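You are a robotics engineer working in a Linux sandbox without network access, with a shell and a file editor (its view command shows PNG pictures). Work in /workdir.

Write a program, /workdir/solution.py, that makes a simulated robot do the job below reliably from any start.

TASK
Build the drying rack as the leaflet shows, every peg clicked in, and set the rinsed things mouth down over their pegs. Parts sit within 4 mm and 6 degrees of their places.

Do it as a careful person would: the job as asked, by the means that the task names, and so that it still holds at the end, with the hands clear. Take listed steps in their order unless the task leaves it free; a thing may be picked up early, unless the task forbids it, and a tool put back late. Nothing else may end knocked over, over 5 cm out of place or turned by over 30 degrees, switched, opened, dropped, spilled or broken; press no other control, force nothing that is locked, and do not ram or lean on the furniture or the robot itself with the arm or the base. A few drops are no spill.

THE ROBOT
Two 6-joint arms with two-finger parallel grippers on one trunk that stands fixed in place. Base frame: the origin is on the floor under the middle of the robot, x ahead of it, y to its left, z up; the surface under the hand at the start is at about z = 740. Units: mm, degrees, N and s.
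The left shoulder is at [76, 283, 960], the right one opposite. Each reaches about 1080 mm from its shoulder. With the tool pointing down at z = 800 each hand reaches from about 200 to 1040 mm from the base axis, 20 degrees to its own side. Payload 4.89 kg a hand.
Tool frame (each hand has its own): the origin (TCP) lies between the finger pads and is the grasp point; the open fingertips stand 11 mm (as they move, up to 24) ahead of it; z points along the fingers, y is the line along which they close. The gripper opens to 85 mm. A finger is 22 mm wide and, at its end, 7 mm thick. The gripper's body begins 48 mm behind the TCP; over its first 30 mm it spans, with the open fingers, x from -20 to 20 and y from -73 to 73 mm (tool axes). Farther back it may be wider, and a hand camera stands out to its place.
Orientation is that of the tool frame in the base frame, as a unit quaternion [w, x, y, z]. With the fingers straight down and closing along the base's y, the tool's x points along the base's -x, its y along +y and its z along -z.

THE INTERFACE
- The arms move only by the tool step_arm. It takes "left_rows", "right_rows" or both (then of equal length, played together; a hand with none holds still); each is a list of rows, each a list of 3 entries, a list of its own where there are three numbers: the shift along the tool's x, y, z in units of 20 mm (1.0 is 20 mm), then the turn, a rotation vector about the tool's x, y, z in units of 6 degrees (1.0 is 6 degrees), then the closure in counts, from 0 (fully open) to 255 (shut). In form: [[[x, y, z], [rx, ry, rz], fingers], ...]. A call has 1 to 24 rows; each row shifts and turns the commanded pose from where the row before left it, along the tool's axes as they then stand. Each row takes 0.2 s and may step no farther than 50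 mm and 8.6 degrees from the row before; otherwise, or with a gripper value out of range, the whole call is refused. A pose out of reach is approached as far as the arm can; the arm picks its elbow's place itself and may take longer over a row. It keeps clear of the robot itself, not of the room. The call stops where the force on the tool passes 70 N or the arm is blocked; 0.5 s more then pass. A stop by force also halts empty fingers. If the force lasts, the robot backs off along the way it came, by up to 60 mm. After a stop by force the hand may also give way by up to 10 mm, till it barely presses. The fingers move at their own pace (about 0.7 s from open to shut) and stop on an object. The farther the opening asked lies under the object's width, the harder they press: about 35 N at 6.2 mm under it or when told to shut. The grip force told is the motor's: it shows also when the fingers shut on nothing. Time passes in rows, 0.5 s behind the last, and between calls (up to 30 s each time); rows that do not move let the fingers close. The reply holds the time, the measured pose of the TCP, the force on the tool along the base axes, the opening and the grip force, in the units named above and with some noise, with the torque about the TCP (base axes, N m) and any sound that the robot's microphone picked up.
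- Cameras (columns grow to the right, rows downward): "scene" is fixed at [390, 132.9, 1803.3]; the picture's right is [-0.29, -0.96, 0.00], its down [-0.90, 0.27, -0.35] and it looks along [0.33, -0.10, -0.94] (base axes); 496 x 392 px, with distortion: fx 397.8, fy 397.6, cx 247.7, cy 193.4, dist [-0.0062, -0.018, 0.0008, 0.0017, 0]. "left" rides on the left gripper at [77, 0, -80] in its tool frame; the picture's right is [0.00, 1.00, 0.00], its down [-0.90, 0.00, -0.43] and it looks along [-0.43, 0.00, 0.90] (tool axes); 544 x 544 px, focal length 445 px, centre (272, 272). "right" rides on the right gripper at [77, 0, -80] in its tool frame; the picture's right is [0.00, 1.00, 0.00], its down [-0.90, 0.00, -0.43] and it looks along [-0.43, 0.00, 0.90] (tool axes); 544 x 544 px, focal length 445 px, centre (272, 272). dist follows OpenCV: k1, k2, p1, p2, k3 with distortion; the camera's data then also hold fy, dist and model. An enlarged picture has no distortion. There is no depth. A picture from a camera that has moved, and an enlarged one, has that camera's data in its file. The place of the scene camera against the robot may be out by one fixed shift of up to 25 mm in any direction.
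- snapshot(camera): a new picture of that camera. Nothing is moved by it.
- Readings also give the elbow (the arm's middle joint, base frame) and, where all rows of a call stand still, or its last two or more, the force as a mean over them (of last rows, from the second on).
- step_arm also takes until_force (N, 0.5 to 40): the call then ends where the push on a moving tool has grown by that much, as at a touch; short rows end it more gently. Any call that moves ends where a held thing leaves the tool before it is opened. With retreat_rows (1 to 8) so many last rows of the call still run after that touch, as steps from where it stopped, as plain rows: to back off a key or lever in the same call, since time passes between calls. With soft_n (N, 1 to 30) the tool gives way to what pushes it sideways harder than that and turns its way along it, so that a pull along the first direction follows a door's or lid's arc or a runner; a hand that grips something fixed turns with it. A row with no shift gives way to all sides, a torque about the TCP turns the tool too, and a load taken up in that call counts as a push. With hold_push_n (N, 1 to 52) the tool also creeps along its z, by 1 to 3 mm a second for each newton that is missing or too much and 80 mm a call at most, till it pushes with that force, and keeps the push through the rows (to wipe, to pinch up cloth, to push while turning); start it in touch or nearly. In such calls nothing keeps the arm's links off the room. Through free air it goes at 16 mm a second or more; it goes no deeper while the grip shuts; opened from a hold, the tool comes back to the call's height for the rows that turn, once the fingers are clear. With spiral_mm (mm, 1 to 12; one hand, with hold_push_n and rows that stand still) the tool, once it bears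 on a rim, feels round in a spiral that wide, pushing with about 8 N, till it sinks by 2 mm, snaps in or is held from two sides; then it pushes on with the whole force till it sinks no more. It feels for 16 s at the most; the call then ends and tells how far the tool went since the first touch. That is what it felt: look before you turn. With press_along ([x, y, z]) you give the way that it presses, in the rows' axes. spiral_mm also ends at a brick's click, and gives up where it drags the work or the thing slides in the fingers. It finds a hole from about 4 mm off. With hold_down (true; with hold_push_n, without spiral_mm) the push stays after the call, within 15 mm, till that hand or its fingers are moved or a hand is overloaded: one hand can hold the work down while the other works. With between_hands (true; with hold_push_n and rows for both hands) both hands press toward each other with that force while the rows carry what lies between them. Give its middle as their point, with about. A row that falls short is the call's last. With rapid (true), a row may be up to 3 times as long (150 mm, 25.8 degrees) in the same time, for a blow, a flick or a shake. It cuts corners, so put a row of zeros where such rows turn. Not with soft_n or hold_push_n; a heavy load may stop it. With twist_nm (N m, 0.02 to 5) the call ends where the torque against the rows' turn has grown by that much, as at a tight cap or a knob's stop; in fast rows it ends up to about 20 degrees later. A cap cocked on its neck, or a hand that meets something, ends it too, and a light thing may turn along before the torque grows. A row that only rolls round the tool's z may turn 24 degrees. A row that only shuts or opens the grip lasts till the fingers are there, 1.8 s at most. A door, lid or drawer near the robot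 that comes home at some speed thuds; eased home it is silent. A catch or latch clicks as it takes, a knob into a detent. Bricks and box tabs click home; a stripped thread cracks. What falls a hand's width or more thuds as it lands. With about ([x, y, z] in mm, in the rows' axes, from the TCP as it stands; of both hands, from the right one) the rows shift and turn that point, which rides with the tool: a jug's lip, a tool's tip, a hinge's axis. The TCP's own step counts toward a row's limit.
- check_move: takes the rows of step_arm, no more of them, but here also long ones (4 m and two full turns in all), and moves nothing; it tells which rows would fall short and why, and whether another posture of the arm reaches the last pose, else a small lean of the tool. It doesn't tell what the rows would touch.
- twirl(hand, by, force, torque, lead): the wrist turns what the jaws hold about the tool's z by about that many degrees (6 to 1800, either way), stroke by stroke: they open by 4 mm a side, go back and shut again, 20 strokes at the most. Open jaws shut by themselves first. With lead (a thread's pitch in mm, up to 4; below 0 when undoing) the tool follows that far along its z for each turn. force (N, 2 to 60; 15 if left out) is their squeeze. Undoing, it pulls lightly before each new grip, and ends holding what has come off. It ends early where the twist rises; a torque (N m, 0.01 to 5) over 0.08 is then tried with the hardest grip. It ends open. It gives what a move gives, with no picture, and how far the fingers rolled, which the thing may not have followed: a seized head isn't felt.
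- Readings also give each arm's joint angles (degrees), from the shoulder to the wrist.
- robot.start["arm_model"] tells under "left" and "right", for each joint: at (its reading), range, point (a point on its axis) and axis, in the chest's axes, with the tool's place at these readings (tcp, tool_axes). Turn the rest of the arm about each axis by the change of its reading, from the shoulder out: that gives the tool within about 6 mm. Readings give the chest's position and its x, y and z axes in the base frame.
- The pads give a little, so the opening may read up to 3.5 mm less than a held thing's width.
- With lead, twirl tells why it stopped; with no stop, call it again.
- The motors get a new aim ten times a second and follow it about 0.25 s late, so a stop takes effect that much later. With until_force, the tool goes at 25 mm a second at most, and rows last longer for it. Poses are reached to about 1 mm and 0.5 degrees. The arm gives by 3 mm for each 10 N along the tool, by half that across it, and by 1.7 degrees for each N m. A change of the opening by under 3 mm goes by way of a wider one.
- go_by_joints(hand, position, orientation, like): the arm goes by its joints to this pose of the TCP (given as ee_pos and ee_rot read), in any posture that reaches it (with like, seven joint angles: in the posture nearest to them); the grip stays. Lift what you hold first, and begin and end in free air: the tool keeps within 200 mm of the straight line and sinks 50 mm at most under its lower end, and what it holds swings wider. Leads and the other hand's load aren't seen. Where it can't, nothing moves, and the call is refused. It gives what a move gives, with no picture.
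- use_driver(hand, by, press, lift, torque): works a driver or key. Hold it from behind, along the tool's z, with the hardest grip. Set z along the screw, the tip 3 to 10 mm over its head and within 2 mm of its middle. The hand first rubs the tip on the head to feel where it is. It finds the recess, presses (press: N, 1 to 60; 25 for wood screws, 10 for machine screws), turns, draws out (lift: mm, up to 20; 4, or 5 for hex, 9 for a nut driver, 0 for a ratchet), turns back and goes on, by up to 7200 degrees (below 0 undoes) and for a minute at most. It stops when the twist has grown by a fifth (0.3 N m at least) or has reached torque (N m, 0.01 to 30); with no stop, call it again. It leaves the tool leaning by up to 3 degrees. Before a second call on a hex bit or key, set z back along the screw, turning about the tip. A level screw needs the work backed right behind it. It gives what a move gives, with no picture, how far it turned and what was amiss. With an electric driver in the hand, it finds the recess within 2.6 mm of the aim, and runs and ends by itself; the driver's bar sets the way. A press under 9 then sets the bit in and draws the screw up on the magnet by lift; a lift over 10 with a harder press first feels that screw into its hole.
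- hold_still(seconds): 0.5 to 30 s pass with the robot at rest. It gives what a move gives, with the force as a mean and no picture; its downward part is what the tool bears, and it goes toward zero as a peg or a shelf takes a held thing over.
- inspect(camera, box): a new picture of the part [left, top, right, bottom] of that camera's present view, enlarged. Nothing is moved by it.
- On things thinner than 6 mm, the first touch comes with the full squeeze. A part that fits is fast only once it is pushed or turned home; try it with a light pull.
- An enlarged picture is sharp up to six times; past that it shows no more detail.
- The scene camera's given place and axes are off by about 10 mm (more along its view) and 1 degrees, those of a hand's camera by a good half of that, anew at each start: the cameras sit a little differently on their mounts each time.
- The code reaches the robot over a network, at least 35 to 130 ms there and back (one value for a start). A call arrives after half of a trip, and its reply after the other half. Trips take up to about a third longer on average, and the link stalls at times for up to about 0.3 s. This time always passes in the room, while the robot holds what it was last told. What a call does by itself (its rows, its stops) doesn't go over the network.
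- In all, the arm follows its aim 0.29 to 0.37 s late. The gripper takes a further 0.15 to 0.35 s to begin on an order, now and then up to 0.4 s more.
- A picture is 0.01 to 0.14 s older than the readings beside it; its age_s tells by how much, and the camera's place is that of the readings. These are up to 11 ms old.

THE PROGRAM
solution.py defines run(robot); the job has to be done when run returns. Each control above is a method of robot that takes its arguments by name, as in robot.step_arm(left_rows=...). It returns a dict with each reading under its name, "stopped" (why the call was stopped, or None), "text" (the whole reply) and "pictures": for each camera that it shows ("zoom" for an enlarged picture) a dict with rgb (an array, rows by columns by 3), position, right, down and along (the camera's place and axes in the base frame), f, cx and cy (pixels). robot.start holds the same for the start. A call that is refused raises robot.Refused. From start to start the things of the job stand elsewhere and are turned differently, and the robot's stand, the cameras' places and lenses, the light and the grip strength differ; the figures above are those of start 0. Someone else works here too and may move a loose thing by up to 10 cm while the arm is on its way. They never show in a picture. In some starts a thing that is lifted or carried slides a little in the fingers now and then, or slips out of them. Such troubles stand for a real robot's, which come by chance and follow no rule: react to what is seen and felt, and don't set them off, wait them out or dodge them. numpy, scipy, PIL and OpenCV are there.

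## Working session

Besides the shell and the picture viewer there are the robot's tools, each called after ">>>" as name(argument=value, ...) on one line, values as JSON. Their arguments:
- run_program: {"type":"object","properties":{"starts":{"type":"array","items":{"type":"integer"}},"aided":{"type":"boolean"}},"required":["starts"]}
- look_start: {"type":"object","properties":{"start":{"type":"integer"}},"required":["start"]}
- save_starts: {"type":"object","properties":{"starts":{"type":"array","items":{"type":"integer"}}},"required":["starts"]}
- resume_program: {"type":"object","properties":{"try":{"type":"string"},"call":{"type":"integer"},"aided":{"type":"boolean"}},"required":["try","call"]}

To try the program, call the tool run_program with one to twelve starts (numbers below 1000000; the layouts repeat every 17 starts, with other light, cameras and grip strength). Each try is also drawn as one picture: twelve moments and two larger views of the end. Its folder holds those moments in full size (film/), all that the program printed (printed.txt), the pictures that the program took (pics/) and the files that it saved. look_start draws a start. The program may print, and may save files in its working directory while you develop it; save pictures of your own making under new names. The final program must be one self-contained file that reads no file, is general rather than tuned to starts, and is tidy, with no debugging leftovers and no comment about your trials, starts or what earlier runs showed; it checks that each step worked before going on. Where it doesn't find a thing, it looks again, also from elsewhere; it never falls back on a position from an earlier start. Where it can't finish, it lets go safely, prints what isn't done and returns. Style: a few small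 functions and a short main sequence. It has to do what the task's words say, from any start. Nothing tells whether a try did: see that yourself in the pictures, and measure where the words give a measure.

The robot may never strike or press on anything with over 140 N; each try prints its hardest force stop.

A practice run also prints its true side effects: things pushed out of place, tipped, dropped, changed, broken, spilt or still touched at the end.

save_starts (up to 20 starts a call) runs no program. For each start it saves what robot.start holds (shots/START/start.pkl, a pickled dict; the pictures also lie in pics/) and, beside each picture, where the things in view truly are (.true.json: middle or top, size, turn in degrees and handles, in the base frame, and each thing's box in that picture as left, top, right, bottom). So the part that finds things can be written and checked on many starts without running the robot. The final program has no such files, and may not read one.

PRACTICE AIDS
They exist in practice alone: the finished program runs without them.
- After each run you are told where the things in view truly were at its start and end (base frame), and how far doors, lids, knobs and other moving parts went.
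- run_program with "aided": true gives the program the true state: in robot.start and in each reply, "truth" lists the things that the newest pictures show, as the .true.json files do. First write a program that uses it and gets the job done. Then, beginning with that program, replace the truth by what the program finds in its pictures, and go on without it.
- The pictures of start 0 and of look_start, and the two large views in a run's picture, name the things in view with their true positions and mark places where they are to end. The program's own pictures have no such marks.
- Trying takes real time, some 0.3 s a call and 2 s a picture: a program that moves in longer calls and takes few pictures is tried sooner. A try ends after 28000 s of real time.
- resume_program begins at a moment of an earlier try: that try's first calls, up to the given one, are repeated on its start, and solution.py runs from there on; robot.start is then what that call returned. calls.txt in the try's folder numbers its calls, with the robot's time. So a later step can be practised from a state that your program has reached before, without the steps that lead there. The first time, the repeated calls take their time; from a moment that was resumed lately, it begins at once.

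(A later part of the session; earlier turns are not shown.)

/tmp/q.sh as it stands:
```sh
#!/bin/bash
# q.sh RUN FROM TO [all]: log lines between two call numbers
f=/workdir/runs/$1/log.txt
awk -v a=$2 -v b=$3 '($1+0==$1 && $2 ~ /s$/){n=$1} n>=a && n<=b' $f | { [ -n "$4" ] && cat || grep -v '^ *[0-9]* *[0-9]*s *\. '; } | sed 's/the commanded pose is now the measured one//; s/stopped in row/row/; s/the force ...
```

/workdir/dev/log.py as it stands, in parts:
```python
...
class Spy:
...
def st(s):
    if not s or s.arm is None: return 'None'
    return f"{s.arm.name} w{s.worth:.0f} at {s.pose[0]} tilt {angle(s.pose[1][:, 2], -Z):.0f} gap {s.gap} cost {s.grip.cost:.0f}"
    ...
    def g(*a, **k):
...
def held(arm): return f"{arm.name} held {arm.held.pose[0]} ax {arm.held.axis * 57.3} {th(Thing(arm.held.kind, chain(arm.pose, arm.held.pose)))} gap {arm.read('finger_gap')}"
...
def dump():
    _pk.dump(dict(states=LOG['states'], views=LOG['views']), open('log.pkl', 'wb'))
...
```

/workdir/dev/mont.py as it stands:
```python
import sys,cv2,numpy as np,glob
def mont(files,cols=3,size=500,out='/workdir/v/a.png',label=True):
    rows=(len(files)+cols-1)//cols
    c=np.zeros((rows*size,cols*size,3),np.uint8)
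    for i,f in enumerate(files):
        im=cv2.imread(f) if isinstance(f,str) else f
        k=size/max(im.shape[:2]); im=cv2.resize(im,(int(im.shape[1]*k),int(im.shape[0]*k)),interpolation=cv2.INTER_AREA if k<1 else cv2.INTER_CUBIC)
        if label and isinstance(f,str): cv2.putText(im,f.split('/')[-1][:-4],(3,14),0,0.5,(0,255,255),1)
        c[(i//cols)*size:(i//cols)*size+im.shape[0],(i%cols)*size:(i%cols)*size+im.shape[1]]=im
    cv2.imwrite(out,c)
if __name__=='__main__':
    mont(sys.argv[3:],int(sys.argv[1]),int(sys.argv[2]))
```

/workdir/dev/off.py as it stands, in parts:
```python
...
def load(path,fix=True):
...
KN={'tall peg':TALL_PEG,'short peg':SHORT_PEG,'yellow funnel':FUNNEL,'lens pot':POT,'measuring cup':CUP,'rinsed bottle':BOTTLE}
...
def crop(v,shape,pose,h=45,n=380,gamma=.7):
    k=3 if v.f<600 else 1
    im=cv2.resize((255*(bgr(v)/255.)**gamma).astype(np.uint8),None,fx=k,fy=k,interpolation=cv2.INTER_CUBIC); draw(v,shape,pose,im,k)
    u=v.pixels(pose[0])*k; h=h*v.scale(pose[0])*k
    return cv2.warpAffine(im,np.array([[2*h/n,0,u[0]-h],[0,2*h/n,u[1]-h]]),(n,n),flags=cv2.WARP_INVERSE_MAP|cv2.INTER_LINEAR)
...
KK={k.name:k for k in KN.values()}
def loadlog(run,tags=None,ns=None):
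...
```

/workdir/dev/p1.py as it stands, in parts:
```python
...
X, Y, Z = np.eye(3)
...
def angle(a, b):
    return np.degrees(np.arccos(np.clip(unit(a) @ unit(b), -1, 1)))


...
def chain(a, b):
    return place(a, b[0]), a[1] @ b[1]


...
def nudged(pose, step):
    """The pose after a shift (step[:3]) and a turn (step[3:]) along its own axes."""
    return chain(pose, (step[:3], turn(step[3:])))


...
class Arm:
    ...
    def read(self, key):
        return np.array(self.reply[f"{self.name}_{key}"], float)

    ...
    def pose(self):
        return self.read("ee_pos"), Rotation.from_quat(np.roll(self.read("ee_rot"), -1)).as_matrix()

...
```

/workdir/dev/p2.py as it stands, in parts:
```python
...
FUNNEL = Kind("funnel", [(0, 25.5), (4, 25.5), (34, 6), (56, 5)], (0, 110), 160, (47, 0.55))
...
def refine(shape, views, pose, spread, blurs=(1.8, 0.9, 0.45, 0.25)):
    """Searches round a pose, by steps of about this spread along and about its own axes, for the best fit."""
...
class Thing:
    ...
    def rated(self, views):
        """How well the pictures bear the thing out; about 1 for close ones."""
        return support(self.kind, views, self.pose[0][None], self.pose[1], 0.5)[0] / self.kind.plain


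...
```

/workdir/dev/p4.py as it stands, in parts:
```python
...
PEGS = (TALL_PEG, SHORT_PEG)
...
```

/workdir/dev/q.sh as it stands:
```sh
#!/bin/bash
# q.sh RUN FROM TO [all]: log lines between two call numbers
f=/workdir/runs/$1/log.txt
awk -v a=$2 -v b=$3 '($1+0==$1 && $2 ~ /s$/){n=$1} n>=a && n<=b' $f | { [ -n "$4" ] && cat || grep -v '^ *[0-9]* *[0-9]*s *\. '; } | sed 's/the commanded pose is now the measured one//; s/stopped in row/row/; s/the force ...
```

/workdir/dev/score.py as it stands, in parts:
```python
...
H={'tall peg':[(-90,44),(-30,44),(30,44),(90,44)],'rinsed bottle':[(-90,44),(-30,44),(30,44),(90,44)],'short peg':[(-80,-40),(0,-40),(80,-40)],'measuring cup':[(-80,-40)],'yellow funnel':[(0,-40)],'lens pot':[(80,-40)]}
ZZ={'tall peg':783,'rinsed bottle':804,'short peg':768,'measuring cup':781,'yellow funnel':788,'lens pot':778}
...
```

```bash
cd /workdir; W=200 dev/q.sh 026_start38 582 630 all
```

```text
 582  1078s      rated 1.16 bottle [568.9 -91.6 803.6] tilt 0 err [-0.1 -0.6 -0.4] ttilt 180
 582  1078s   = bottle [567.8 -92.1 803.8] tilt 0 err [-1.2 -1.1 -0.2] ttilt 180 cpu 0.6
 582  1078s persist install ('cup', 4)
 582  1078s  examine cup [ 480.2 -291.1  760.8]
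 583  1083s     . left 17 {} [ 429.   540.6 1050.5] F [-0.2  0.2  0.5] gap 85.4
 584  1087s     . right 17 {} [ 461.7 -275.3  893.5] F [-0.4 -0.2 -0.3] gap 85.4
 586  1092s     . right 19 {} [ 475.2 -314.   892.5] F [0.3 0.7 0.2] gap 85.4
 587  1092s      rated 1.12 cup [ 480.2 -290.7  761. ] tilt 180 err [-0.8 -0.7  0. ] ttilt 0
 587  1092s   = cup [ 480.2 -290.7  761. ] tilt 180 err [-0.8 -0.7  0. ] ttilt 0 rated 1.12 cpu 1.8
 587  1092s  plan 
 587  1092s   = right w15 at [ 480.2 -290.7  786.1] tilt 0 gap 59 cost 0 -> left w13 at [ 395.7 -171.6  801.6] tilt 0 gap 55 cost 0 cpu 0.4
 587  1092s  pick 
 588  1098s     . right 13 {} [ 481.5 -290.2  865.7] F [-0.2 -0.6 -0.6] gap 58.3
 589  1098s      rated 1.13 cup [ 480.3 -290.7  761.1] tilt 180 err [-0.7 -0.7  0.1] ttilt 0
 589  1098s   take cup [ 480.3 -290.7  761.1] tilt 180 err [-0.7 -0.7  0.1] ttilt 0
 590  1102s      . right 2 {'until_force': 8} [ 480.1 -290.9  794.3] F [ 0.1 -0.1 -1. ] gap 58.3
 591  1103s      . right 1 {'until_force': 5} [ 479.3 -290.   786.8] F [-0.3  0.2  0.2] gap 58.3
 592  1104s      . right 1 {'until_force': 5} [ 480.4 -291.8  785.5] F [-0.4  0.   0.1] gap 58.3
 593  1105s      . right 1 {'until_force': 5} [ 481.1 -290.3  785.7] F [ 0.  -0.1  0.3] gap 58.3
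 594  1106s      . right 1 {'until_force': 5} [ 480.  -290.6  786.5] F [0.2 0.4 0.3] gap 58.3
 595  1108s      . right 1 {} [ 480.1 -290.6  786.9] F [0.1 0.3 2.1] gap 38.6
 595  1108s    = right held [-0.5 -0.  25.4] ax [ 0.   0.  57.3] cup [ 480.4 -290.6  761.5] tilt 180 err [-0.6  0.4  0.5] ttilt 1 gap 38.6 cpu 0.0
 596  1110s    . right 4 {} [ 480.1 -290.7  816.6] F [-0.2 -0.2 -0.6] gap 38.6
 596  1110s  hand_over 
 597  1116s     . right 24 {} [ 550.2 -174.   981.2] F [-0.4  0.6  0. ] gap 37.9
 598  1118s     . right 8 {} [ 573.8 -136.9  989.2] F [ 0.4 -0.1 -0.7] gap 37.9
 599  1125s     . left 24 {} [ 502.2  -51.5 1042.9] F [ 0.4 -0.1  0.2] gap 56.2
 599  1125s   check_hold 
 601  1125s       rated 0.46 cup [ 564.5 -125.9  998.4] tilt 63 err [ 3.5 -4.9 -2.6] ttilt 120
 601  1125s    = right held [ 0.  -2.3 16.9] ax [-2.4 -1.7 57.2] cup [ 564.5 -125.9  998.4] tilt 63 err [ 3.5 -4.9 -2.6] ttilt 120 gap 37.9 cpu 0.3
 601  1125s   take cup [ 564.5 -125.9  998.4] tilt 63 err [ 3.5 -4.9 -2.6] ttilt 120
 602  1129s      . left 2 {'until_force': 8} [ 548.2 -107.8 1011.8] F [ 0.4  0.  -0.7] gap 56.2
 603  1130s      . left 1 {'until_force': 5} [ 551.7 -111.3 1007.3] F [0.1 0.7 0.5] gap 56.2
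 604  1131s      . left 1 {'until_force': 5} [ 552.2 -112.  1007.1] F [ 0.2 -0.4  0. ] gap 56.2
 605  1133s      . left 1 {} [ 552.1 -112.  1007.2] F [-0.6 -0.4  0.9] gap 35.2
 605  1133s    = left held [-0.5 -0.  20.5] ax [  0.    0.  -57.3] cup [ 564.6 -125.7  998.6] tilt 64 err [ 3.6 -4.7 -2.4] ttilt 120 gap 35.2 cpu 0.0
 605  1133s   let_go 
 606  1135s      . right 1 {} [ 573.9 -136.8  989.4] F [ 0.1  0.2 -0.8] gap 57.5
 607  1136s      . right 2 {} [ 581.  -145.6  983.6] F [ 0.9  0.2 -0.2] gap 57.5
 608  1137s      . right 3 {} [ 620.4 -192.8  955.6] F [ 0.1 -0.1 -1.2] gap 57.5
 608  1137s   check_hold 
 610  1137s       rated 0.28 cup [ 564.9 -126.1 1002.3] tilt 75 err [ 3.9 -4.1  1.3] ttilt 120
 610  1137s    = left held [-4.1  0.  19.2] ax [ 11.1   2.2 -56.2] cup [ 564.9 -126.1 1002.3] tilt 75 err [ 3.9 -4.1  1.3] ttilt 120 gap 35.2 cpu 0.5
 611  1144s     . right 24 {} [ 508.2 -398.8 1031.1] F [-0.1 -1.3 -0.9] gap 85.3
 612  1148s     . right 16 {} [ 432.3 -538.9 1050.6] F [-1.2  0.1  0.2] gap 85.3
 612  1148s  set_on_rack 
 613  1151s     . left 14 {} [ 395.7 -172.2  927.3] F [ 0.4  0.4 -0.1] gap 34.5
 614  1151s   follow_deck 
 614  1151s    = deck [ 476.3 -133.5  760. ] yaw -1.6 tilt 0.0 | true [477.0, -133.0, 763.0] -2.0 0 cpu 0.1
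 614  1151s   check_hold 
 615  1151s       rated 0.66 cup [ 397.7 -175.5  908.8] tilt 11 err [ 1.7 -2.5 -4.2] ttilt 175
 615  1151s    = left held [-3.9  0.1 18.5] ax [ 11.1   1.7 -56.2] cup [ 397.7 -175.5  908.8] tilt 11 err [ 1.7 -2.5 -4.2] ttilt 175 gap 34.5 cpu 0.3
 616  1153s     . left 4 {} [ 396.5 -170.1  835.5] F [-0.2  0.1  0.9] gap 34.5
 617  1154s     . left 1 {'until_force': 4} [ 393.5 -171.2  827.7] F [-0.4 -0.7 -0.2] gap 34.5
 618  1156s     . left 1 {'until_force': 4} [ 394.3 -172.1  826.5] F [-0.2  0.1 -0.7] gap 34.5
 619  1156s     . left 1 {'until_force': 4} [ 394.  -171.3  826.6] F [-0.3  0.5  0.1] gap 34.5
 620  1157s     . left 1 {'until_force': 4} [ 395.1 -171.3  826.5] F [0.3 0.8 0.4] gap 34.5
 620  1157s   lower_onto_peg seat [ 394.5 -171.3  799.9]
 621  1158s      . left 1 {'until_force': 3} [ 394.4 -172.2  817.5] F [-0.4 -0.2  0.1] gap 34.5
 622  1160s      . left 1 {'until_force': 3} [ 393.9 -171.5  808.2] F [ 0.4 -0.1  0.3] gap 34.5
 623  1161s      > left {'until_force': 3} [ 394.1 -171.8  799.9] F [0.4 0.7 0.5] gap 34.5 | row 1 (left hand): touch; the commanded pose now lies on the row's line, as far along as the tool got
 623  1161s   let_go 
 624  1163s      . left 1 {} [ 394.2 -171.8  799.9] F [-0.3  0.2  0.1] gap 54.5
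 625  1164s      . left 2 {} [ 395.5 -173.5  810.6] F [ 0.6  0.1 -0.5] gap 54.5
 626  1165s      . left 3 {} [ 399.9 -185.8  879.1] F [ 0.5 -0.1 -0.2] gap 54.5
 626  1165s  verify 
 627  1168s     . left 9 {} [ 395.8 -146.7  912.2] F [ 0.8 -0.3  0. ] gap 85.2
 629  1173s     . left 18 {} [ 374.7 -183.5  914.1] F [ 0.  -0.1  0.1] gap 85.2
 630  1173s      rated 0.86 cup [ 390.4 -165.1  781.5] tilt 0 err [ 0.4 -1.1  0.5] ttilt 180
 630  1173s   = cup [ 395.2 -171.2  781. ] tilt 0 err [ 5.2 -7.2  0. ] ttilt 180 cpu 0.6
 630  1173s persist install ('funnel', 5)
 630  1173s  examine funnel [ 959.9 -439.1  766.5]
```

```bash
cd /workdir; W=200 dev/q.sh 026_start37 275 339 all | tail -95 | grep -v "^ *[0-9]* *[0-9]*s *\. [a-z]* [0-9]* {} " | head -70; echo ......;  W=200 dev/q.sh 026_start37 640 800 all | head -60
```

```text
 275   462s   = short peg [574.3 -88.9 768. ] tilt 0 err [-0.7  0.1  0. ] ttilt 0 cpu 0.6
 275   462s persist install ('short peg', 6)
 275   462s  examine short peg [737.3 158.3 762.6]
 279   471s      rated 0.74 short peg [738.5 158.3 761.7] tilt 59 err [-0.5  0.3 -0.3] ttilt 57
 279   471s   = short peg [738.5 158.3 761.7] tilt 59 err [-0.5  0.3 -0.3] ttilt 57 rated 0.74 cpu 1.2
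 279   471s  plan 
 279   471s   = left w10 at [739.6 158.1 786.4] tilt 16 gap 32 cost 4 -> None cpu 4.4
 279   471s  pick 
 281   478s      rated 0.63 short peg [738.2 158.4 762.1] tilt 58 err [-0.8  0.4  0.1] ttilt 57
 281   478s   take short peg [738.2 158.4 762.1] tilt 58 err [-0.8  0.4  0.1] ttilt 57
 282   482s      . left 2 {'until_force': 8} [740.7 155.9 794. ] F [-0.2  0.4 -1. ] gap 31.3
 283   483s      . left 1 {'until_force': 5} [740.5 158.2 787.9] F [0.4 0.6 0.3] gap 31.3
 284   484s      . left 1 {'until_force': 5} [739.6 159.2 787.1] F [-0.2 -0.4 -0.6] gap 31.3
 285   485s      . left 1 {'until_force': 5} [740.5 158.2 786.1] F [ 0.5 -1.   0.4] gap 31.3
 286   486s      . left 1 {'until_force': 5} [740.4 158.1 786. ] F [-0.4 -0.2 -0.4] gap 31.3
 287   487s    = left held [-4.8  0.  23.6] ax [ 55.3   0.  -14.8] short peg [738.2 158.3 762.2] tilt 58 err [-0.8  0.3  0.2] ttilt 56 gap 13.9 cpu 0.0
 288   489s  put_down 
 290   495s     . left 1 {'until_force': 2.5} [407.9   0.9 786.9] F [ 0.4 -0.8  0.3] gap 13.9
 291   496s     . left 1 {'until_force': 2.5} [407.2   0.2 777.3] F [ 1.1  0.1 -0.1] gap 13.9
 292   497s     . left 1 {'until_force': 2.5} [406.8   0.1 768. ] F [0.1 0.3 0.4] gap 13.9
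 293   498s     > left {'until_force': 2.5} [407.    0.  767.8] F [-0.5 -1.2 -0.1] gap 13.9 | row 1 (left hand): touch; the commanded pose now lies on the row's line, as far along as the tool got
 293   498s   let_go 
 296   502s  examine short peg [419.6  -0.  747.3]
 300   508s      rated 1.07 short peg [419.3   0.7 747.1] tilt 95 err [-0.7  0.7  0.1] ttilt 95
 300   508s   = short peg [419.3   0.7 747.1] tilt 95 err [-0.7  0.7  0.1] ttilt 95 rated 1.07 cpu 1.1
 300   508s  plan 
 300   508s   = left w16 at [438.2   0.8 768.5] tilt 5 gap 26 cost 0 -> right w18 at [ 573.5 -168.9  790.7] tilt 0 gap 30.5 cost 0 cpu 0.6
 300   508s  pick 
 302   514s      rated 1.04 short peg [419.5   0.7 747.1] tilt 95 err [-0.5  0.7  0.1] ttilt 95
 302   514s   take short peg [419.5   0.7 747.1] tilt 95 err [-0.5  0.7  0.1] ttilt 95
 303   518s      . left 2 {'until_force': 8} [436.9   2.5 775.2] F [ 0.4  0.3 -0.5] gap 25.9
 304   519s      . left 1 {'until_force': 5} [438.    0.6 768.8] F [ 0.  -0.1 -0.4] gap 25.9
 305   520s      . left 1 {'until_force': 5} [438.3  -0.2 768.8] F [-0.2  0.1 -0.2] gap 25.9
 306   520s      . left 1 {'until_force': 5} [438.8   1.1 769.1] F [-0.4  0.3  0.1] gap 25.9
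 307   521s      . left 1 {'until_force': 5} [438.8   1.1 767.9] F [-0.7  0.   1. ] gap 25.9
 308   522s    = left held [20.8 -0.  19.4] ax [57.3  0.  -0. ] short peg [419.5   1.1 747.1] tilt 94 err [-0.5  0.1  0.1] ttilt 95 gap 7.7 cpu 0.0
 309   524s  hand_over 
 311   535s   check_hold 
 313   535s       rated 0.27 short peg [660.2 119.8 900.3] tilt 47 err [-0.8 -0.2  0.3] ttilt 46
 313   535s    = left held [21.   0.7 20. ] ax [57.3  0.4  1.7] short peg [660.2 119.8 900.3] tilt 47 err [-0.8 -0.2  0.3] ttilt 46 gap 7.7 cpu 0.2
 313   535s   take short peg [660.2 119.8 900.3] tilt 47 err [-0.8 -0.2  0.3] ttilt 46
 314   539s      . right 2 {'until_force': 8} [642.3 111.  920.1] F [-0.9  1.1 -0.6] gap 32.1
 315   540s      . right 1 {'until_force': 5} [646.5 111.4 916.3] F [-0.5 -0.1  0.6] gap 32.1
 316   541s      . right 1 {'until_force': 5} [644.9 111.7 915.2] F [0.5 0.3 0.2] gap 32.1
 317   542s      . right 1 {'until_force': 5} [645.7 110.9 916.2] F [0.4 0.  0.7] gap 32.1
 318   542s      . right 1 {'until_force': 5} [646.3 112.3 915.8] F [0.1 0.  0. ] gap 32.1
 319   544s    = right held [ 0.6 -0.  22.1] ax [  0.    0.  -57.3] short peg [660.2 119.6 900.3] tilt 47 err [-0.8 -0.4  0.3] ttilt 46 gap 12.4 cpu 0.0
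 319   544s   let_go 
 322   548s   check_hold 
 324   548s       rated 0.00 short peg [660.3 120.6 900.8] tilt 46 err [-0.7 -0.4  0.8] ttilt 46
 324   548s    = right held [ 0.6 -0.  22.1] ax [  0.    0.  -57.3] short peg [660.2 119.6 900.3] tilt 47 err [-0.8 -1.4  0.3] ttilt 46 gap 12.4 cpu 0.3
 325   554s  set_on_rack 
 327   557s   follow_deck 
 327   557s    = deck [614.8 -90.4 760. ] yaw -90.5 tilt 0.0 | true [615.0, -90.0, 763.0] -91.0 0 cpu 0.1
 327   557s   check_hold 
 328   557s       rated 0.17 short peg [ 572.8 -169.   892.4] tilt 4 err [-0.2 -1.   2.4] ttilt 1
 328   557s    = right held [ 0.6 -0.  22.1] ax [  0.    0.  -57.3] short peg [ 572.5 -167.7  891.2] tilt 0 err [-0.5  0.3  1.2] ttilt 1 gap 12.4 cpu 0.2
 330   560s     . right 1 {'until_force': 4} [ 574.1 -169.3  802.2] F [ 0.  0. -1.] gap 12.4
 331   561s     . right 1 {'until_force': 4} [ 574.6 -170.4  801.1] F [ 0.1  0.5 -0.1] gap 12.4
 331   561s   press_peg seat [ 574.6 -169.9  790.1]
 332   564s      > right {'hold_push_n': 16} [ 574.9 -170.4  791.1] F [-2.5  0.5 14.5] gap 12.4 | heard: snap
 332   564s   let_go 
 335   568s  verify 
 339   575s      rated 0.82 short peg [ 574.8 -170.5  769.1] tilt 0 err [-0.2 -0.5  1.1] ttilt 1
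 339   575s   = short peg [ 574.1 -170.   768. ] tilt 0 err [-0.9 -0.   0. ] ttilt 1 cpu 0.6
 339   575s persist install ('bottle', 0)
 339   575s  examine bottle [ 353.6 -288.4  780.1]
......
 640  1119s      rated 0.75 funnel [575.9 -91.5 785.7] tilt 6 err [ 0.9 -2.5 -2.3] ttilt 0
 640  1119s   = funnel [573.9 -89.4 788. ] tilt 0 err [-1.1 -0.4  0. ] ttilt 0 cpu 0.6
 640  1119s persist install ('pot', 6)
 640  1119s  examine pot [ 647.  -526.1  757.7]
 641  1123s     . left 14 {} [ 434.2  538.1 1049.9] F [ 0.1 -0.6  0. ] gap 85.4
 642  1126s     . right 11 {} [ 628.4 -508.3  890. ] F [ 0.5  0.6 -0.3] gap 84.9
 644  1130s     . right 18 {} [ 643.2 -551.9  889.4] F [0.7 0.5 0.2] gap 84.9
 645  1130s      rated 0.78 pot [ 647.2 -526.   758.1] tilt 0 err [ 0.2 -1.   0.1] ttilt 0
 645  1130s   = pot [ 647.2 -526.   758.1] tilt 0 err [ 0.2 -1.   0.1] ttilt 0 rated 0.78 cpu 1.1
 645  1130s  plan 
 645  1130s   = right w18 at [ 647.2 -526.   779.5] tilt 0 gap 50 cost 0 -> right w15 at [ 573.7 -169.4  799.4] tilt 0 gap 50 cost 0 cpu 0.1
 645  1130s  pick 
 646  1136s     . right 15 {} [ 645.8 -525.4  860. ] F [-0.2  0.2  1.3] gap 49.9
 647  1136s      rated 0.95 pot [ 647.3 -526.3  757.9] tilt 1 err [ 0.3 -1.3 -0.1] ttilt 0
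 647  1136s   take pot [ 647.3 -526.3  757.9] tilt 1 err [ 0.3 -1.3 -0.1] ttilt 0
 648  1140s      . right 2 {'until_force': 8} [ 646.7 -526.6  785.2] F [ 0.1 -0.6  0.2] gap 49.9
 649  1140s      . right 1 {'until_force': 5} [ 647.6 -527.2  779. ] F [-0.5  0.3 -0.1] gap 49.9
 650  1141s      . right 1 {'until_force': 5} [ 647.  -525.1  780.1] F [-0.2 -0.1  0.2] gap 49.9
 651  1142s      . right 1 {'until_force': 5} [ 646.9 -526.2  780. ] F [0.1 0.1 0.2] gap 49.9
 652  1144s      . right 1 {} [ 646.9 -526.1  780.1] F [-0.1  0.3  0.9] gap 31.9
 652  1144s    = right held [-0.   0.  22.1] ax [  0.    0.  -57.3] pot [ 647.2 -526.4  758. ] tilt 1 err [ 0.2 -0.4 -0. ] ttilt 0 gap 31.9 cpu 0.0
 653  1145s    . right 4 {} [ 647.7 -526.7  810.1] F [ 0.3 -0.6 -0.6] gap 31.9
 653  1145s  set_on_rack 
 654  1148s     . right 13 {} [ 572.9 -169.6  925.1] F [-0.8 -0.1  0. ] gap 31.9
 655  1148s   follow_deck 
 655  1148s    = deck [614.2 -90.2 760. ] yaw -90.1 tilt 0.0 | true [614.0, -90.0, 763.0] -90.0 0 cpu 0.1
 655  1148s   check_hold 
 656  1148s       rated 0.26 pot [ 573.3 -171.9  902.4] tilt 4 err [ 0.3 -1.9 -0.6] ttilt 1
 656  1148s    = right held [-0.  -2.3 22.7] ax [ -0.   -4.2 -57.1] pot [ 573.3 -171.9  902.4] tilt 4 err [ 0.3 -1.9 -0.6] ttilt 1 gap 31.9 cpu 0.2
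 657  1150s     . right 4 {} [ 573.6 -165.6  835.6] F [0.6 0.4 0.3] gap 31.9
 658  1151s     . right 1 {'until_force': 4} [ 572.8 -166.4  828. ] F [0.1 0.5 0.2] gap 31.9
 659  1152s     . right 1 {'until_force': 4} [ 573.7 -166.   826.9] F [1.1 0.  0.6] gap 31.9
 660  1153s     . right 1 {'until_force': 4} [ 573.5 -166.1  827.9] F [-1.1  0.  -1.3] gap 31.9
 661  1154s     . right 1 {'until_force': 4} [ 572.7 -166.5  826.8] F [0.3 0.2 1. ] gap 31.9
 661  1154s   lower_onto_peg seat [ 573.4 -166.2  800.5]
 662  1155s      > right {'until_force': 3} [ 573.  -166.5  824. ] F [0.4 1.2 1.2] gap 31.9 | row 1 (right hand): touch; the commanded pose now lies on the row's line, as far along as the tool got
 663  1156s      > right {'until_force': 5} [ 573.  -166.5  824. ] F [ 0.1 -0.4  0.6] gap 31.9 | row 1 (right hand): touch; the commanded pose now lies on the row's line, as far along as the tool got
 664  1173s      > right {'hold_push_n': 5, 'spiral_mm': 5} [ 568.3 -163.9  824.7] F [ 1.1 -0.8  5. ] gap 31.9 | the right tool went since the first touch: [-4.6, 2.4, 0.5]
 664  1173s    !! lower_onto_peg the pot does not go over its peg
 664  1173s   !! set_on_rack the pot does not go over its peg
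 664  1173s  free_hands 
 664  1173s   put_down 
 665  1176s      . right 9 {} [415.7 -96.5 806.2] F [ 0.1 -0.6  0.8] gap 31.9
 666  1177s      . right 1 {'until_force': 2.5} [417.7 -97.7 797.8] F [-0.3 -0.4  0.3] gap 31.9
 667  1178s      . right 1 {'until_force': 2.5} [417.6 -96.3 788.2] F [-0.3  0.1  0. ] gap 31.9
 668  1180s      > right {'until_force': 2.5} [418.9 -95.6 781. ] F [0.7 0.  0.5] gap 31.9 | row 1 (right hand): touch; the commanded pose now lies on the row's line, as far along as the tool got
 668  1180s    let_go 
 669  1181s       . right 1 {} [418.9 -95.6 781. ] F [-0.6 -0.2  0.5] gap 48.8
 670  1182s       . right 2 {} [419.  -95.8 791.5] F [-0.5 -0.3 -0.2] gap 48.8
 671  1183s       . right 3 {} [416.7 -90.2 861.3] F [0.3 0.4 0.6] gap 48.8
 672  1188s     . right 17 {} [ 431.7 -540.  1049.8] F [ 0.3 -0.5 -0.9] gap 84.9
 672  1188s  survey 
 673  1192s     . right 17 {} [ 387.3 -116.7 1059.7] F [-0.8  0.3  0.4] gap 84.9
 675  1194s     . right 7 {} [ 389.3 -265.2 1058.4] F [ 0.2 -0.1 -0.5] gap 84.9
 677  1196s     . right 9 {} [ 415.4 -449.2 1058.9] F [-1.   1.3  0.1] gap 84.9
 679  1198s     . right 7 {} [ 393.4 -591.1 1061.5] F [ 0.6 -0.1 -1. ] gap 84.9
 681  1200s     . right 6 {} [ 575.9 -591.1 1056.6] F [0.2 0.  0. ] gap 84.9
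 683  1202s     . right 5 {} [ 552.4 -449.8 1062.9] F [-0.5  1.1 -1.1] gap 84.9
 685  1204s     . right 7 {} [ 588.7 -258.4 1062.5] F [0.4 0.4 0. ] gap 84.9
 687  1206s     . right 6 {} [ 561.2  -92.7 1061.3] F [ 0.   0.4 -0.4] gap 84.9
```

```bash
cd /workdir; cat > dev/tl.py <<'E'
"timeline of true tilt/height of racked things: tl.py RUN_startN"
import sys,pickle,numpy as np
exec(open('/workdir/dev/score.py').read().split('for d in')[0].split('\n',1)[1])
d='/workdir/runs/'+sys.argv[1]
L=pickle.load(open(d+'/log.pkl','rb')); st=L['states'][max(L['states'])]
yaw=np.degrees(np.arctan2(st['deck'][1][1,0],st['deck'][1][0,0])); res={}; deck=None
a=np.radians(yaw); R=np.array([[np.cos(a),-np.sin(a)],[np.sin(a),np.cos(a)]])
for v in L['views']:
    deck=next((t for t in v['truth'] if t['name']=='peg deck'),deck)
    if deck is None: continue
    for t in v['truth']:
        for i,h in enumerate(H.get(t['name'],[])):
            off=np.linalg.norm(np.array(t['centre'][:2])-deck['centre'][:2]-R@h)
            if off<20 and t['centre'][2]<ZZ[t['name']]+30:
                s=(int(t['centre'][2]-ZZ[t['name']]),min(t['tilt'],180-t['tilt']))
                r=res.setdefault((t['name'],i),[])
                if not r or r[-1][1]!=s: r.append([v['n'],s,v['n']])
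                r[-1][2]=v['n']
for k,r in res.items(): print(k,' '.join(f"[{n}-{m}] z{s[0]} {s[1]}°" for n,s,m in r))
E
for r in 026_start37 024_start49 026_start50 026_start51; do echo $r; python3 dev/tl.py $r; done
```

```text
026_start37
('tall peg', 0) [133-210] z0 3° [220-656] z0 2° [674-765] z0 1°
('tall peg', 1) [163-428] z0 0° [445-624] z0 1° [638-765] z0 0°
('tall peg', 2) [192-263] z0 3° [273-483] z0 2° [499-656] z0 1° [674-765] z0 0°
('tall peg', 3) [220-263] z0 3° [273-537] z0 2° [553-765] z0 0°
('short peg', 0) [247-765] z0 0°
('short peg', 1) [273-765] z0 0°
('short peg', 2) [337-428] z0 1° [445-656] z0 0° [674-765] z1 7°
('rinsed bottle', 0) [394-656] z0 2° [674-765] z0 1°
('rinsed bottle', 1) [445-624] z0 1° [638-765] z0 0°
('rinsed bottle', 2) [499-656] z0 1° [674-765] z0 0°
('rinsed bottle', 3) [553-765] z0 0°
('measuring cup', 0) [604-765] z0 0°
('yellow funnel', 0) [638-765] z0 0°
('lens pot', 0) [763-765] z0 0°
024_start49
('tall peg', 0) [134-152] z1 4° [163-870] z1 3°
('tall peg', 1) [163-463] z0 3° [476-870] z0 0°
('tall peg', 2) [192-207] z1 4° [219-602] z1 3° [616-870] z0 1°
('tall peg', 3) [219-667] z0 3° [684-806] z0 2° [817-870] z0 1°
('short peg', 0) [244-775] z0 1° [789-870] z0 0°
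('short peg', 1) [273-870] z0 0°
('short peg', 2) [383-416] z0 1° [431-870] z0 0°
('rinsed bottle', 0) [431-870] z0 3°
('rinsed bottle', 1) [476-870] z0 0°
('rinsed bottle', 2) [616-870] z0 1°
('rinsed bottle', 3) [684-806] z0 2° [817-870] z0 1°
('measuring cup', 0) [789-870] z0 0°
('yellow funnel', 0) [817-870] z0 0°
('lens pot', 0) [868-870] z0 0°
026_start50
('tall peg', 0) [134-180] z0 3° [191-664] z0 2°
('tall peg', 1) [160-664] z0 1°
('tall peg', 2) [191-207] z0 2° [219-458] z0 1° [474-664] z0 0°
('tall peg', 3) [219-238] z0 1° [249-664] z0 0°
('short peg', 0) [249-664] z0 4°
('short peg', 1) [272-664] z0 0°
('short peg', 2) [318-664] z0 1°
('rinsed bottle', 0) [368-664] z0 2°
('rinsed bottle', 1) [423-664] z0 1°
('rinsed bottle', 2) [474-664] z0 0°
('rinsed bottle', 3) [529-664] z0 0°
('measuring cup', 0) [580-664] z0 0°
('yellow funnel', 0) [611-664] z0 0°
('lens pot', 0) [662-664] z0 0°
026_start51
('tall peg', 0) [136-769] z0 0°
('tall peg', 1) [166-212] z0 1° [222-769] z0 0°
('tall peg', 2) [195-212] z0 2° [222-769] z0 1°
('tall peg', 3) [222-513] z0 2° [530-564] z0 1° [578-769] z0 3°
('short peg', 0) [314-564] z0 1° [578-769] z0 0°
('short peg', 1) [340-513] z0 1° [530-769] z0 0°
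('short peg', 2) [370-755] z0 4° [767-769] z0 3°
('rinsed bottle', 0) [423-769] z0 0°
('rinsed bottle', 1) [479-769] z0 0°
('rinsed bottle', 2) [530-769] z0 1°
('rinsed bottle', 3) [578-769] z0 3°
('measuring cup', 0) [622-769] z0 0°
('yellow funnel', 0) [723-769] z0 0°
('lens pot', 0) [767-769] z0 0°
```

```bash
cd /workdir; cat > /tmp/a1.py <<'E'
exec(open('dev/off.py').read())
V,S=loadlog('026_start37',ns=(643,645,647,656))
W,S=loadlog('026_start38',ns=(600,601,609,610,615))
mont([v.raw[...,::-1].copy() for v in list(V.values())+list(W.values())],3,480)
E
python3 /tmp/a1.py
```

```text
(no output)
```

View /workdir/v/a.png

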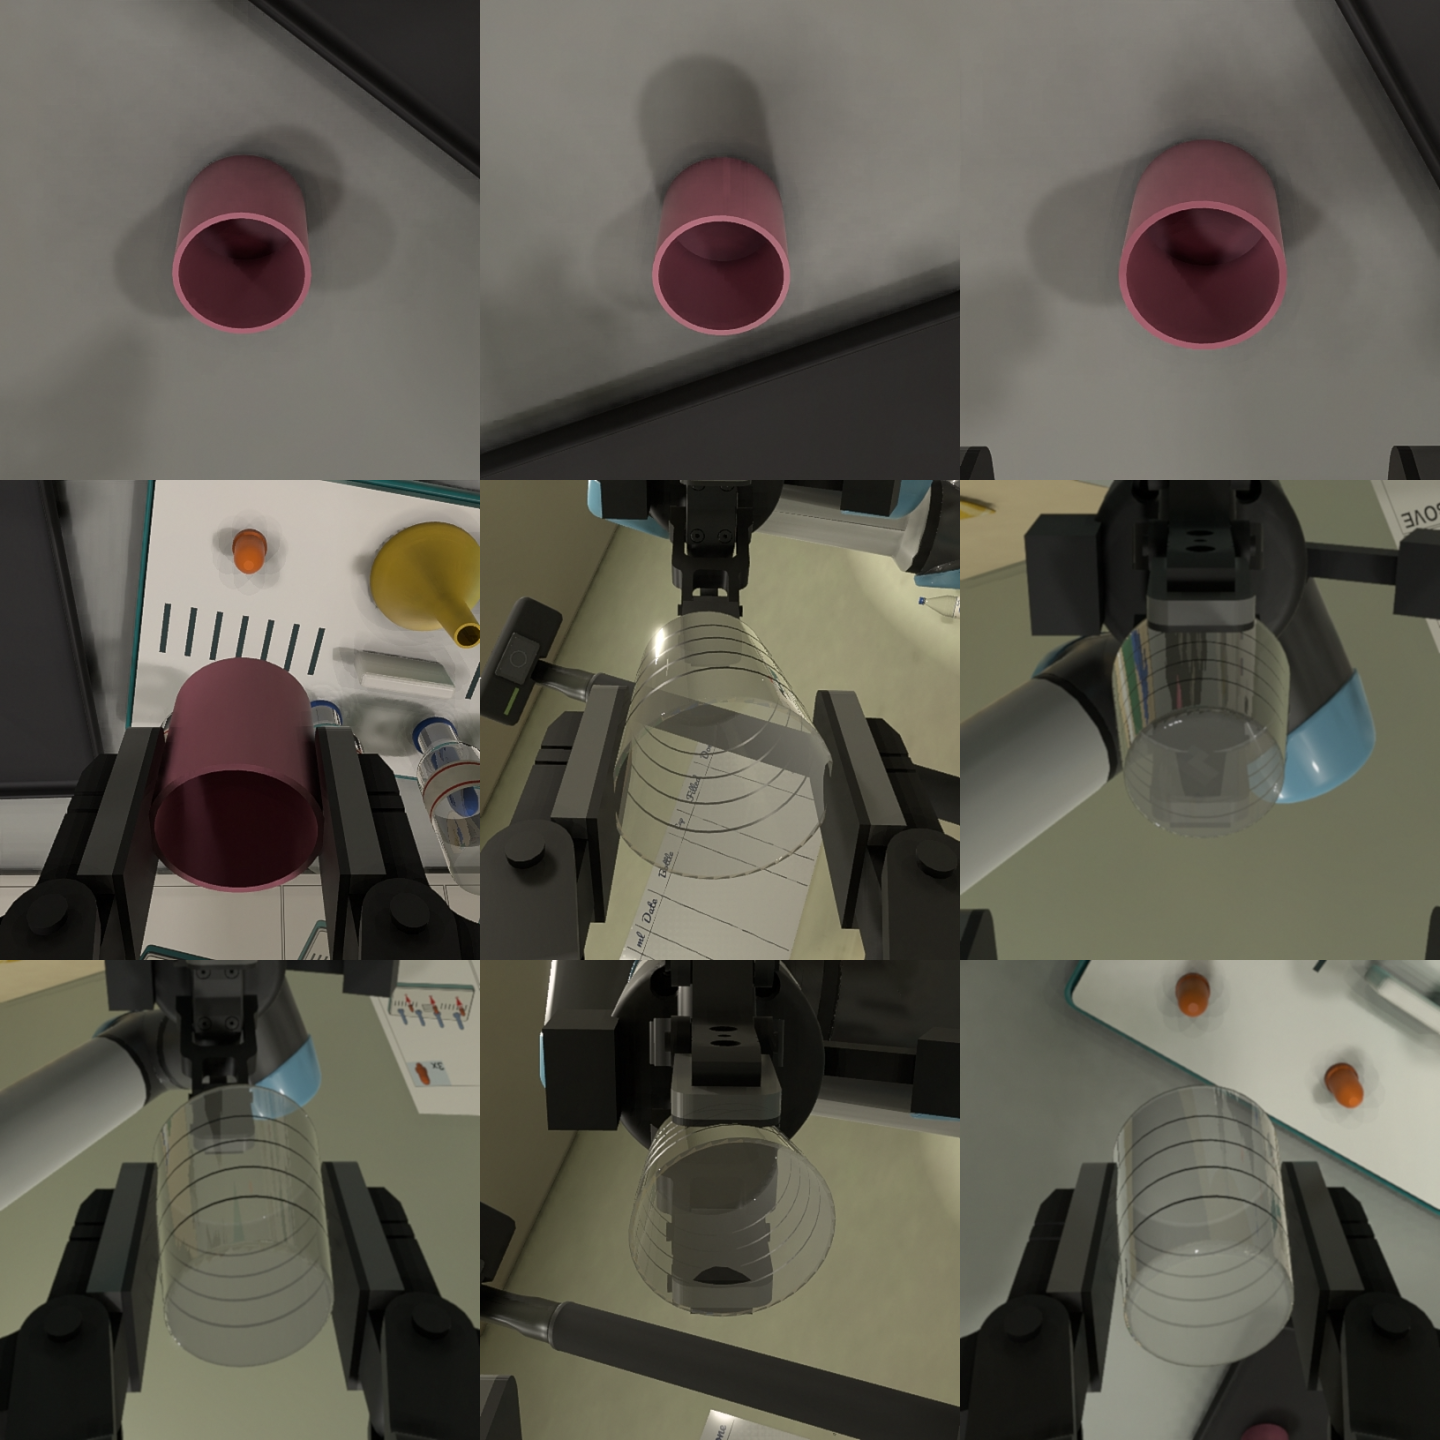

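```bash
cd /workdir; cat > /tmp/h1.py <<'E'
exec(open('dev/off.py').read())
import re
rows=[]
for d in sorted(glob.glob('/workdir/runs/02[46]_*')):
    L=pickle.load(open(d+'/log.pkl','rb')); V=L['views']
    i=0
    while i<len(V):
        v=V[i]
        if v['tag']!='check_hold': i+=1; continue
        grp=[v]
        if i+1<len(V) and V[i+1]['tag']=='check_hold' and V[i+1]['n']==v['n']+1: grp.append(V[i+1])
        i+=len(grp)
        h=v['held'][v['hand']=='right']
        kind=KK[h[0]]; pose=chain(h[2],h[1])
        c=[t for g in grp for t in g['truth'] if KN.get(t['name']) is kind]
        if not c: continue
        t=min(c,key=lambda t:np.linalg.norm(np.array(t['centre'])-pose[0]))
        e=(np.array(t['centre'])-pose[0])
        if np.linalg.norm(e)>30: continue
        tilt=angle(pose[1][:,2],Z); tt=t['tilt'] if kind in (*PEGS,FUNNEL) else 180-t['tilt']
        rows.append((d.split('/')[-1],[g['n'] for g in grp],kind.name,e@h[2][1],tt-tilt,-Z@h[2][1],t))
pickle.dump(rows,open('/tmp/holds.pkl','wb'))
print(len(rows),rows[0][-1])
for k in KK:
    r=[x for x in rows if x[2]==k]; E=np.array([np.linalg.norm(x[3]) for x in r]); T=np.array([abs(x[4]) for x in r])
    print(k,len(r),'err pct50/90',np.percentile(E,[50,90]),'tilt',np.percentile(T,[50,90]))
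for x in rows:
    if np.linalg.norm(x[3])>2.6 or abs(x[4])>4: print(x[0],x[1],x[2],np.round(x[3],1),round(x[4]),'g',np.round(x[5],1))
E
python3 /tmp/h1.py
```

```text
431 {'name': 'tall peg', 'centre': [759.0, 3.0, 907.0], 'size': [22.0, 22.0, 62.0], 'yaw': -45.0, 'tilt': 2, 'foot_top_z': [875.0, 938.0]}
tall peg 78 err pct50/90 [1.   1.62] tilt [0.48 0.89]
short peg 65 err pct50/90 [1.27 2.34] tilt [0.59 1.33]
funnel 15 err pct50/90 [0.87 2.51] tilt [0.68 0.87]
pot 46 err pct50/90 [1.63 3.43] tilt [0.56 2.25]
cup 45 err pct50/90 [1.32 3.04] tilt [0.91 3.17]
bottle 182 err pct50/90 [1.01 1.96] tilt [0.3  1.05]
024_start36 [665, 666] pot [-1.8 -0.2  3.6] 1 g [-0.  -0.9 -0.4]
024_start44 [690] pot [ 0.2  1.5 -3.3] -2 g [0. 0. 1.]
024_start47 [781] pot [ 0.8 -1.2 -3.9] 1 g [-0.  0.  1.]
024_start49 [448, 449] bottle [-1.1  0.1 -3.1] 3 g [-0.6  0.6 -0.4]
024_start49 [585, 586] bottle [ 1.  -0.4 -2.4] 0 g [-0.6  0.6 -0.4]
024_start49 [759, 760] cup [-1.2 -2.4 -1.5] -3 g [-0.6  0.6 -0.4]
024_start49 [775] cup [-0.5 -0.8  2.6] -1 g [ 0. -0.  1.]
026_start37 [377] bottle [-0.5  2.4 -1.2] -2 g [ 0. -0.  1.]
026_start37 [656] pot [-0.  -0.4 -0. ] 179 g [0. 0. 1.]
026_start37 [751] pot [ 1.7  1.5 -2.6] -2 g [0. 0. 1.]
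026_start38 [600, 601] cup [ 1.  -2.1 -2. ] -5 g [-0.   0.9 -0.4]
026_start38 [609, 610] cup [ 0.1 -0.2 -5.7] -4 g [ 0.9 -0.   0.4]
026_start38 [615] cup [ 3.2 -0.2 -4.9] -6 g [-0.  0.  1.]
026_start38 [648] funnel [-0.5  0.7  5.1] 1 g [-0.3 -0.   1. ]
026_start39 [317] short peg [-0.5  0.6  2.6] 1 g [0. 0. 1.]
026_start39 [440, 441] bottle [-1.5  0.3 -2.6] 2 g [-0.6  0.6 -0.4]
026_start39 [456] bottle [ 2.5 -0.3 -2. ] 1 g [ 0. -0.  1.]
026_start39 [631, 632] cup [ 2.1 -0.6 -2.3] 0 g [0.5 0.5 0.7]
026_start39 [637] cup [ 3.   0.2 -2.3] -1 g [-0.  0.  1.]
026_start39 [665] funnel [ 0.8  0.2 -3. ] 1 g [0. 0. 1.]
026_start40 [278] short peg [-0.   0.3  2.6] 1 g [-0. -0.  1.]
026_start40 [633] pot [ 1.   1.9 -4.1] -3 g [0. 0. 1.]
026_start42 [645] pot [-0.9  1.7 -2.8] 0 g [ 0. -0.  1.]
026_start45 [762, 763] cup [-0.2  1.7 -2.4] 5 g [ 0.   0.9 -0.4]
```

```bash
cd /workdir; cat > /tmp/h2.py <<'E'
exec(open('dev/off.py').read())
rows=pickle.load(open('/tmp/holds.pkl','rb'))
ims=[]
for run,ns in (('026_start38',[600,601]),('026_start38',[609,610]),('026_start38',[615]),('024_start47',[781]),('026_start40',[633]),('024_start36',[665,666])):
    V,_=loadlog(run,ns=ns); V=list(V.values()); v=V[0]; h=v.held[v.hand=='right']; kind=KK[h[0]]; pose=chain(h[2],h[1])
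    r=[x for x in rows if x[0]==run and x[1]==ns][0]; tp=(np.array(r[-1]['centre']),pose[1])
    f=refine(kind,V if len(V)>1 else V*2,tp,np.array([.7,.7,.7,3,3,0]))
    print(run,ns,'prior',Thing(kind,pose).rated(V*(3-len(V))),'true',Thing(kind,tp).rated(V*(3-len(V))),'fit',Thing(kind,f).rated(V*(3-len(V))),f[0]-tp[0],angle(f[1][:,2],Z),r[-1]['tilt'])
    ims+=[crop(w,kind,f,40,480) for w in V]
mont(ims,3,480)
E
python3 /tmp/h2.py
```

```text
026_start38 [600, 601] prior 0.0 true 0.13854183642160883 fit 0.541034901672852 [-1.21 -0.24  0.91] 56.95815777518202 120
026_start38 [609, 610] prior 0.17741363658761347 true 0.16104031650007714 fit 0.37622004835323036 [-1.57  2.57 -1.06] 73.44498480139428 120
026_start38 [615] prior 0.6009209950764974 true 0.9118845621744792 fit 0.6630565643310546 [ 1.24 -1.52 -2.88] 10.624676416142185 175
024_start47 [781] prior 0.06640089352925618 true 0.18829018274943035 fit 0.5365103403727214 [ 1.68 -0.79 -3.25] 1.5187878252130593 179
026_start40 [633] prior 0.039899035294850664 true 0.0 fit 0.4813126881917318 [ 2.11  0.64 -3.67] 0.6974839714426299 180
024_start36 [665, 666] prior 0.0 true 0.10224181267521538 fit 0.05124702457653096 [-1.19 -0.61  0.98] 76.87622380746379 114
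```

View /workdir/v/a.png

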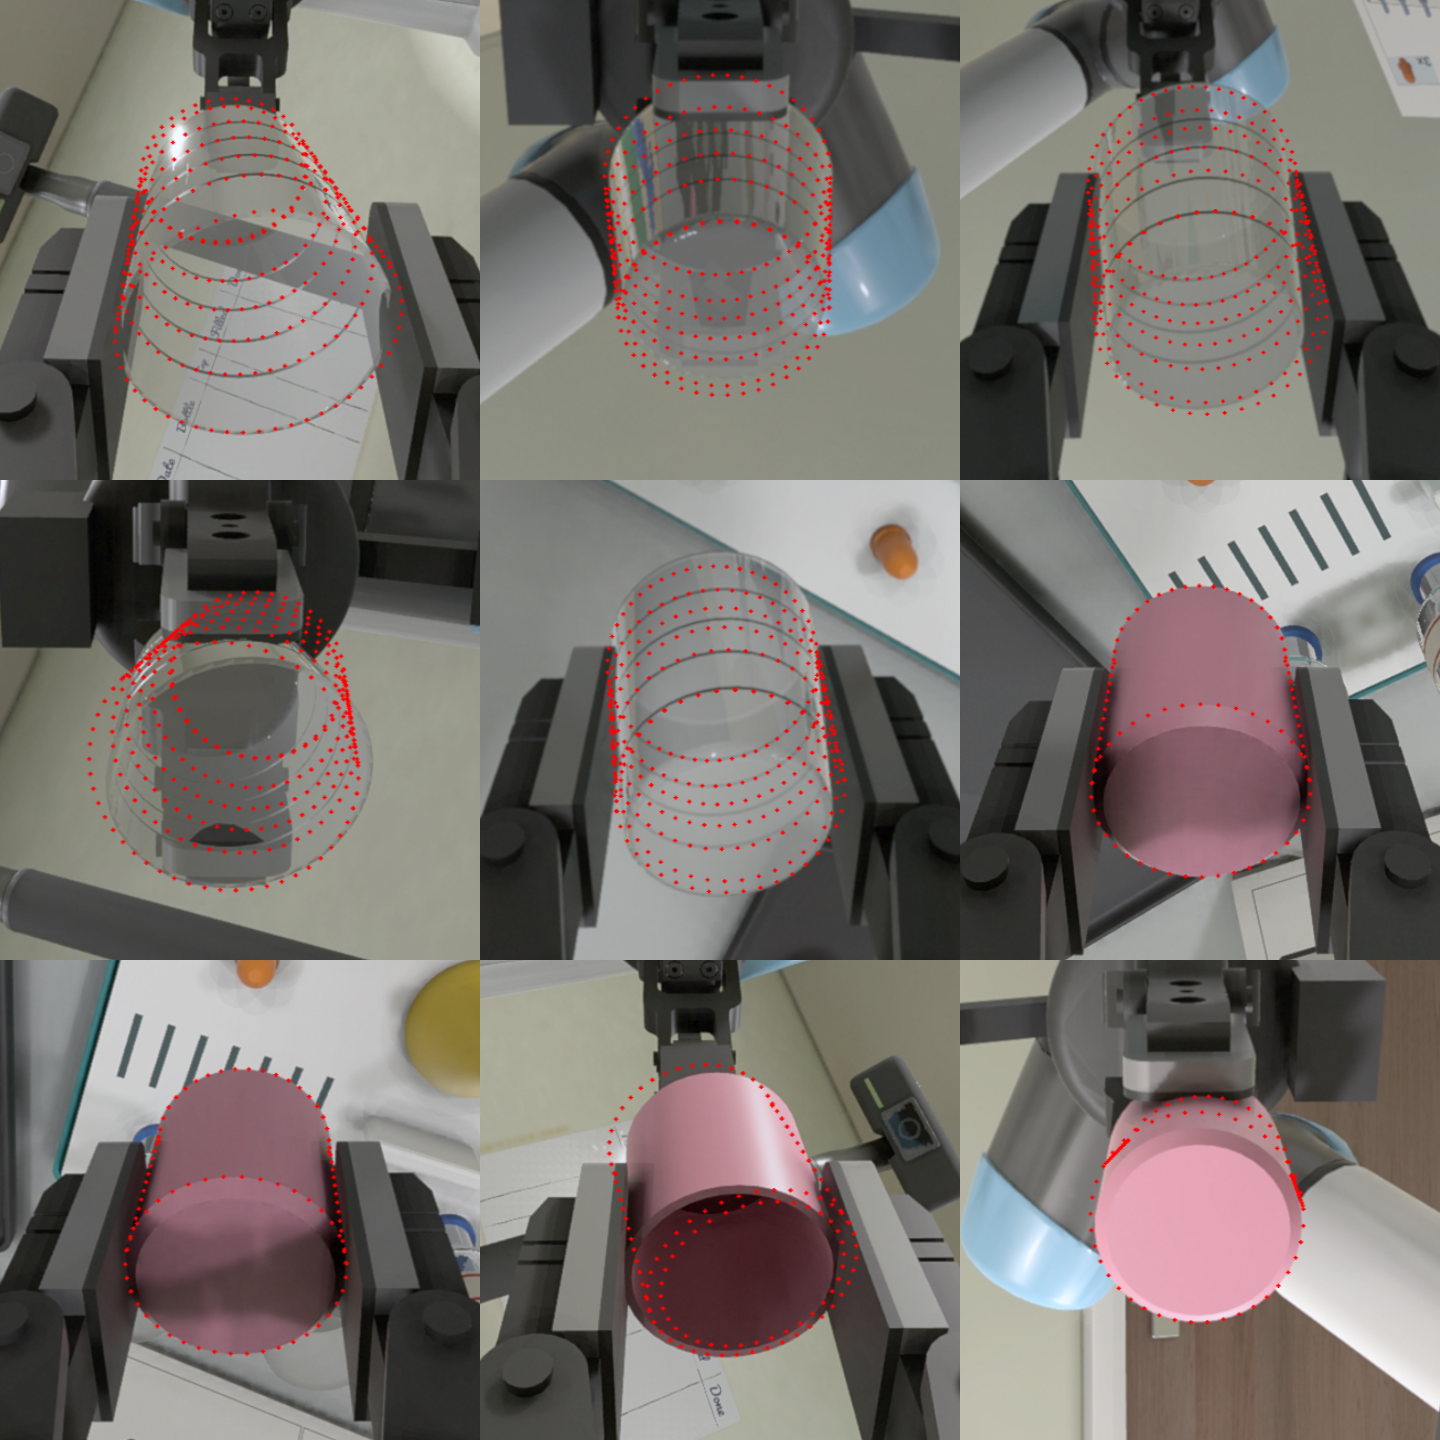

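```bash
cd /workdir; cat > /tmp/c1.py <<'E'
"collect close views (examine / verify) from logged runs"
exec(open('dev/off.py').read())
out=[]
for d in sorted(glob.glob('/workdir/runs/02[346]_*')):
    run=d.split('/')[-1]
    L=pickle.load(open(d+'/log.pkl','rb')); V=[v for v in L['views'] if v['tag'] in('examine','verify')]
    txt=open(d+'/log.txt').read().split('\n')
    for a,b in zip(V[::2],V[1::2]):
        if b['n']-a['n']>4: print('odd',run,a['n'],b['n']); continue
        # where the two optical axes meet
        P=[nudged((np.array(v['pic']['position']),np.column_stack([v['pic'][k] for k in('right','down','along')])),v['lens']) for v in(a,b)]
        c=[t for t in a['truth']+b['truth'] if t['name'] in KN]
        def miss(t):
            s=0
            for v,p in zip((a,b),P):
                l=(np.array(t['centre'])-p[0])@p[1]; u=np.array([v['pic']['cx'],v['pic']['cy']])+v['pic']['f']*l[:2]/l[2]
                s+=np.linalg.norm(u-np.array(v['pic'].get('size',[0,0])))*0
                s+=np.hypot(l[0],l[1])
            return s
        line=[l for l in txt if l.strip().startswith(str(b['n'])+' ') and 'rated' in l]
        if not line or not c: continue
        kind=[k for k in KK if k in line[0]][0]
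        c=[t for t in c if KN[t['name']] is KK[kind]]
        if not c: continue
        t=min(c,key=miss)
        if miss(t)<30: out.append((run,a['tag'],(a['n'],b['n']),kind,t))
pickle.dump(out,open('/tmp/closes.pkl','wb'))
import collections
print(collections.Counter((o[1],o[3],round(o[4]['tilt']/45)*45) for o in out))
E
python3 /tmp/c1.py
```

```text
Counter({('examine', 'bottle', 0): 65, ('verify', 'tall peg', 0): 64, ('verify', 'bottle', 180): 62, ('examine', 'tall peg', 0): 54, ('verify', 'short peg', 0): 48, ('examine', 'short peg', 0): 41, ('examine', 'pot', 0): 17, ('examine', 'short peg', 90): 17, ('examine', 'cup', 0): 16, ('examine', 'funnel', 0): 16, ('examine', 'tall peg', 90): 15, ('verify', 'cup', 180): 15, ('verify', 'funnel', 0): 15, ('verify', 'pot', 180): 15, ('examine', 'bottle', 90): 7, ('examine', 'bottle', 180): 4, ('examine', 'short peg', 45): 1, ('examine', 'cup', 90): 1})
```

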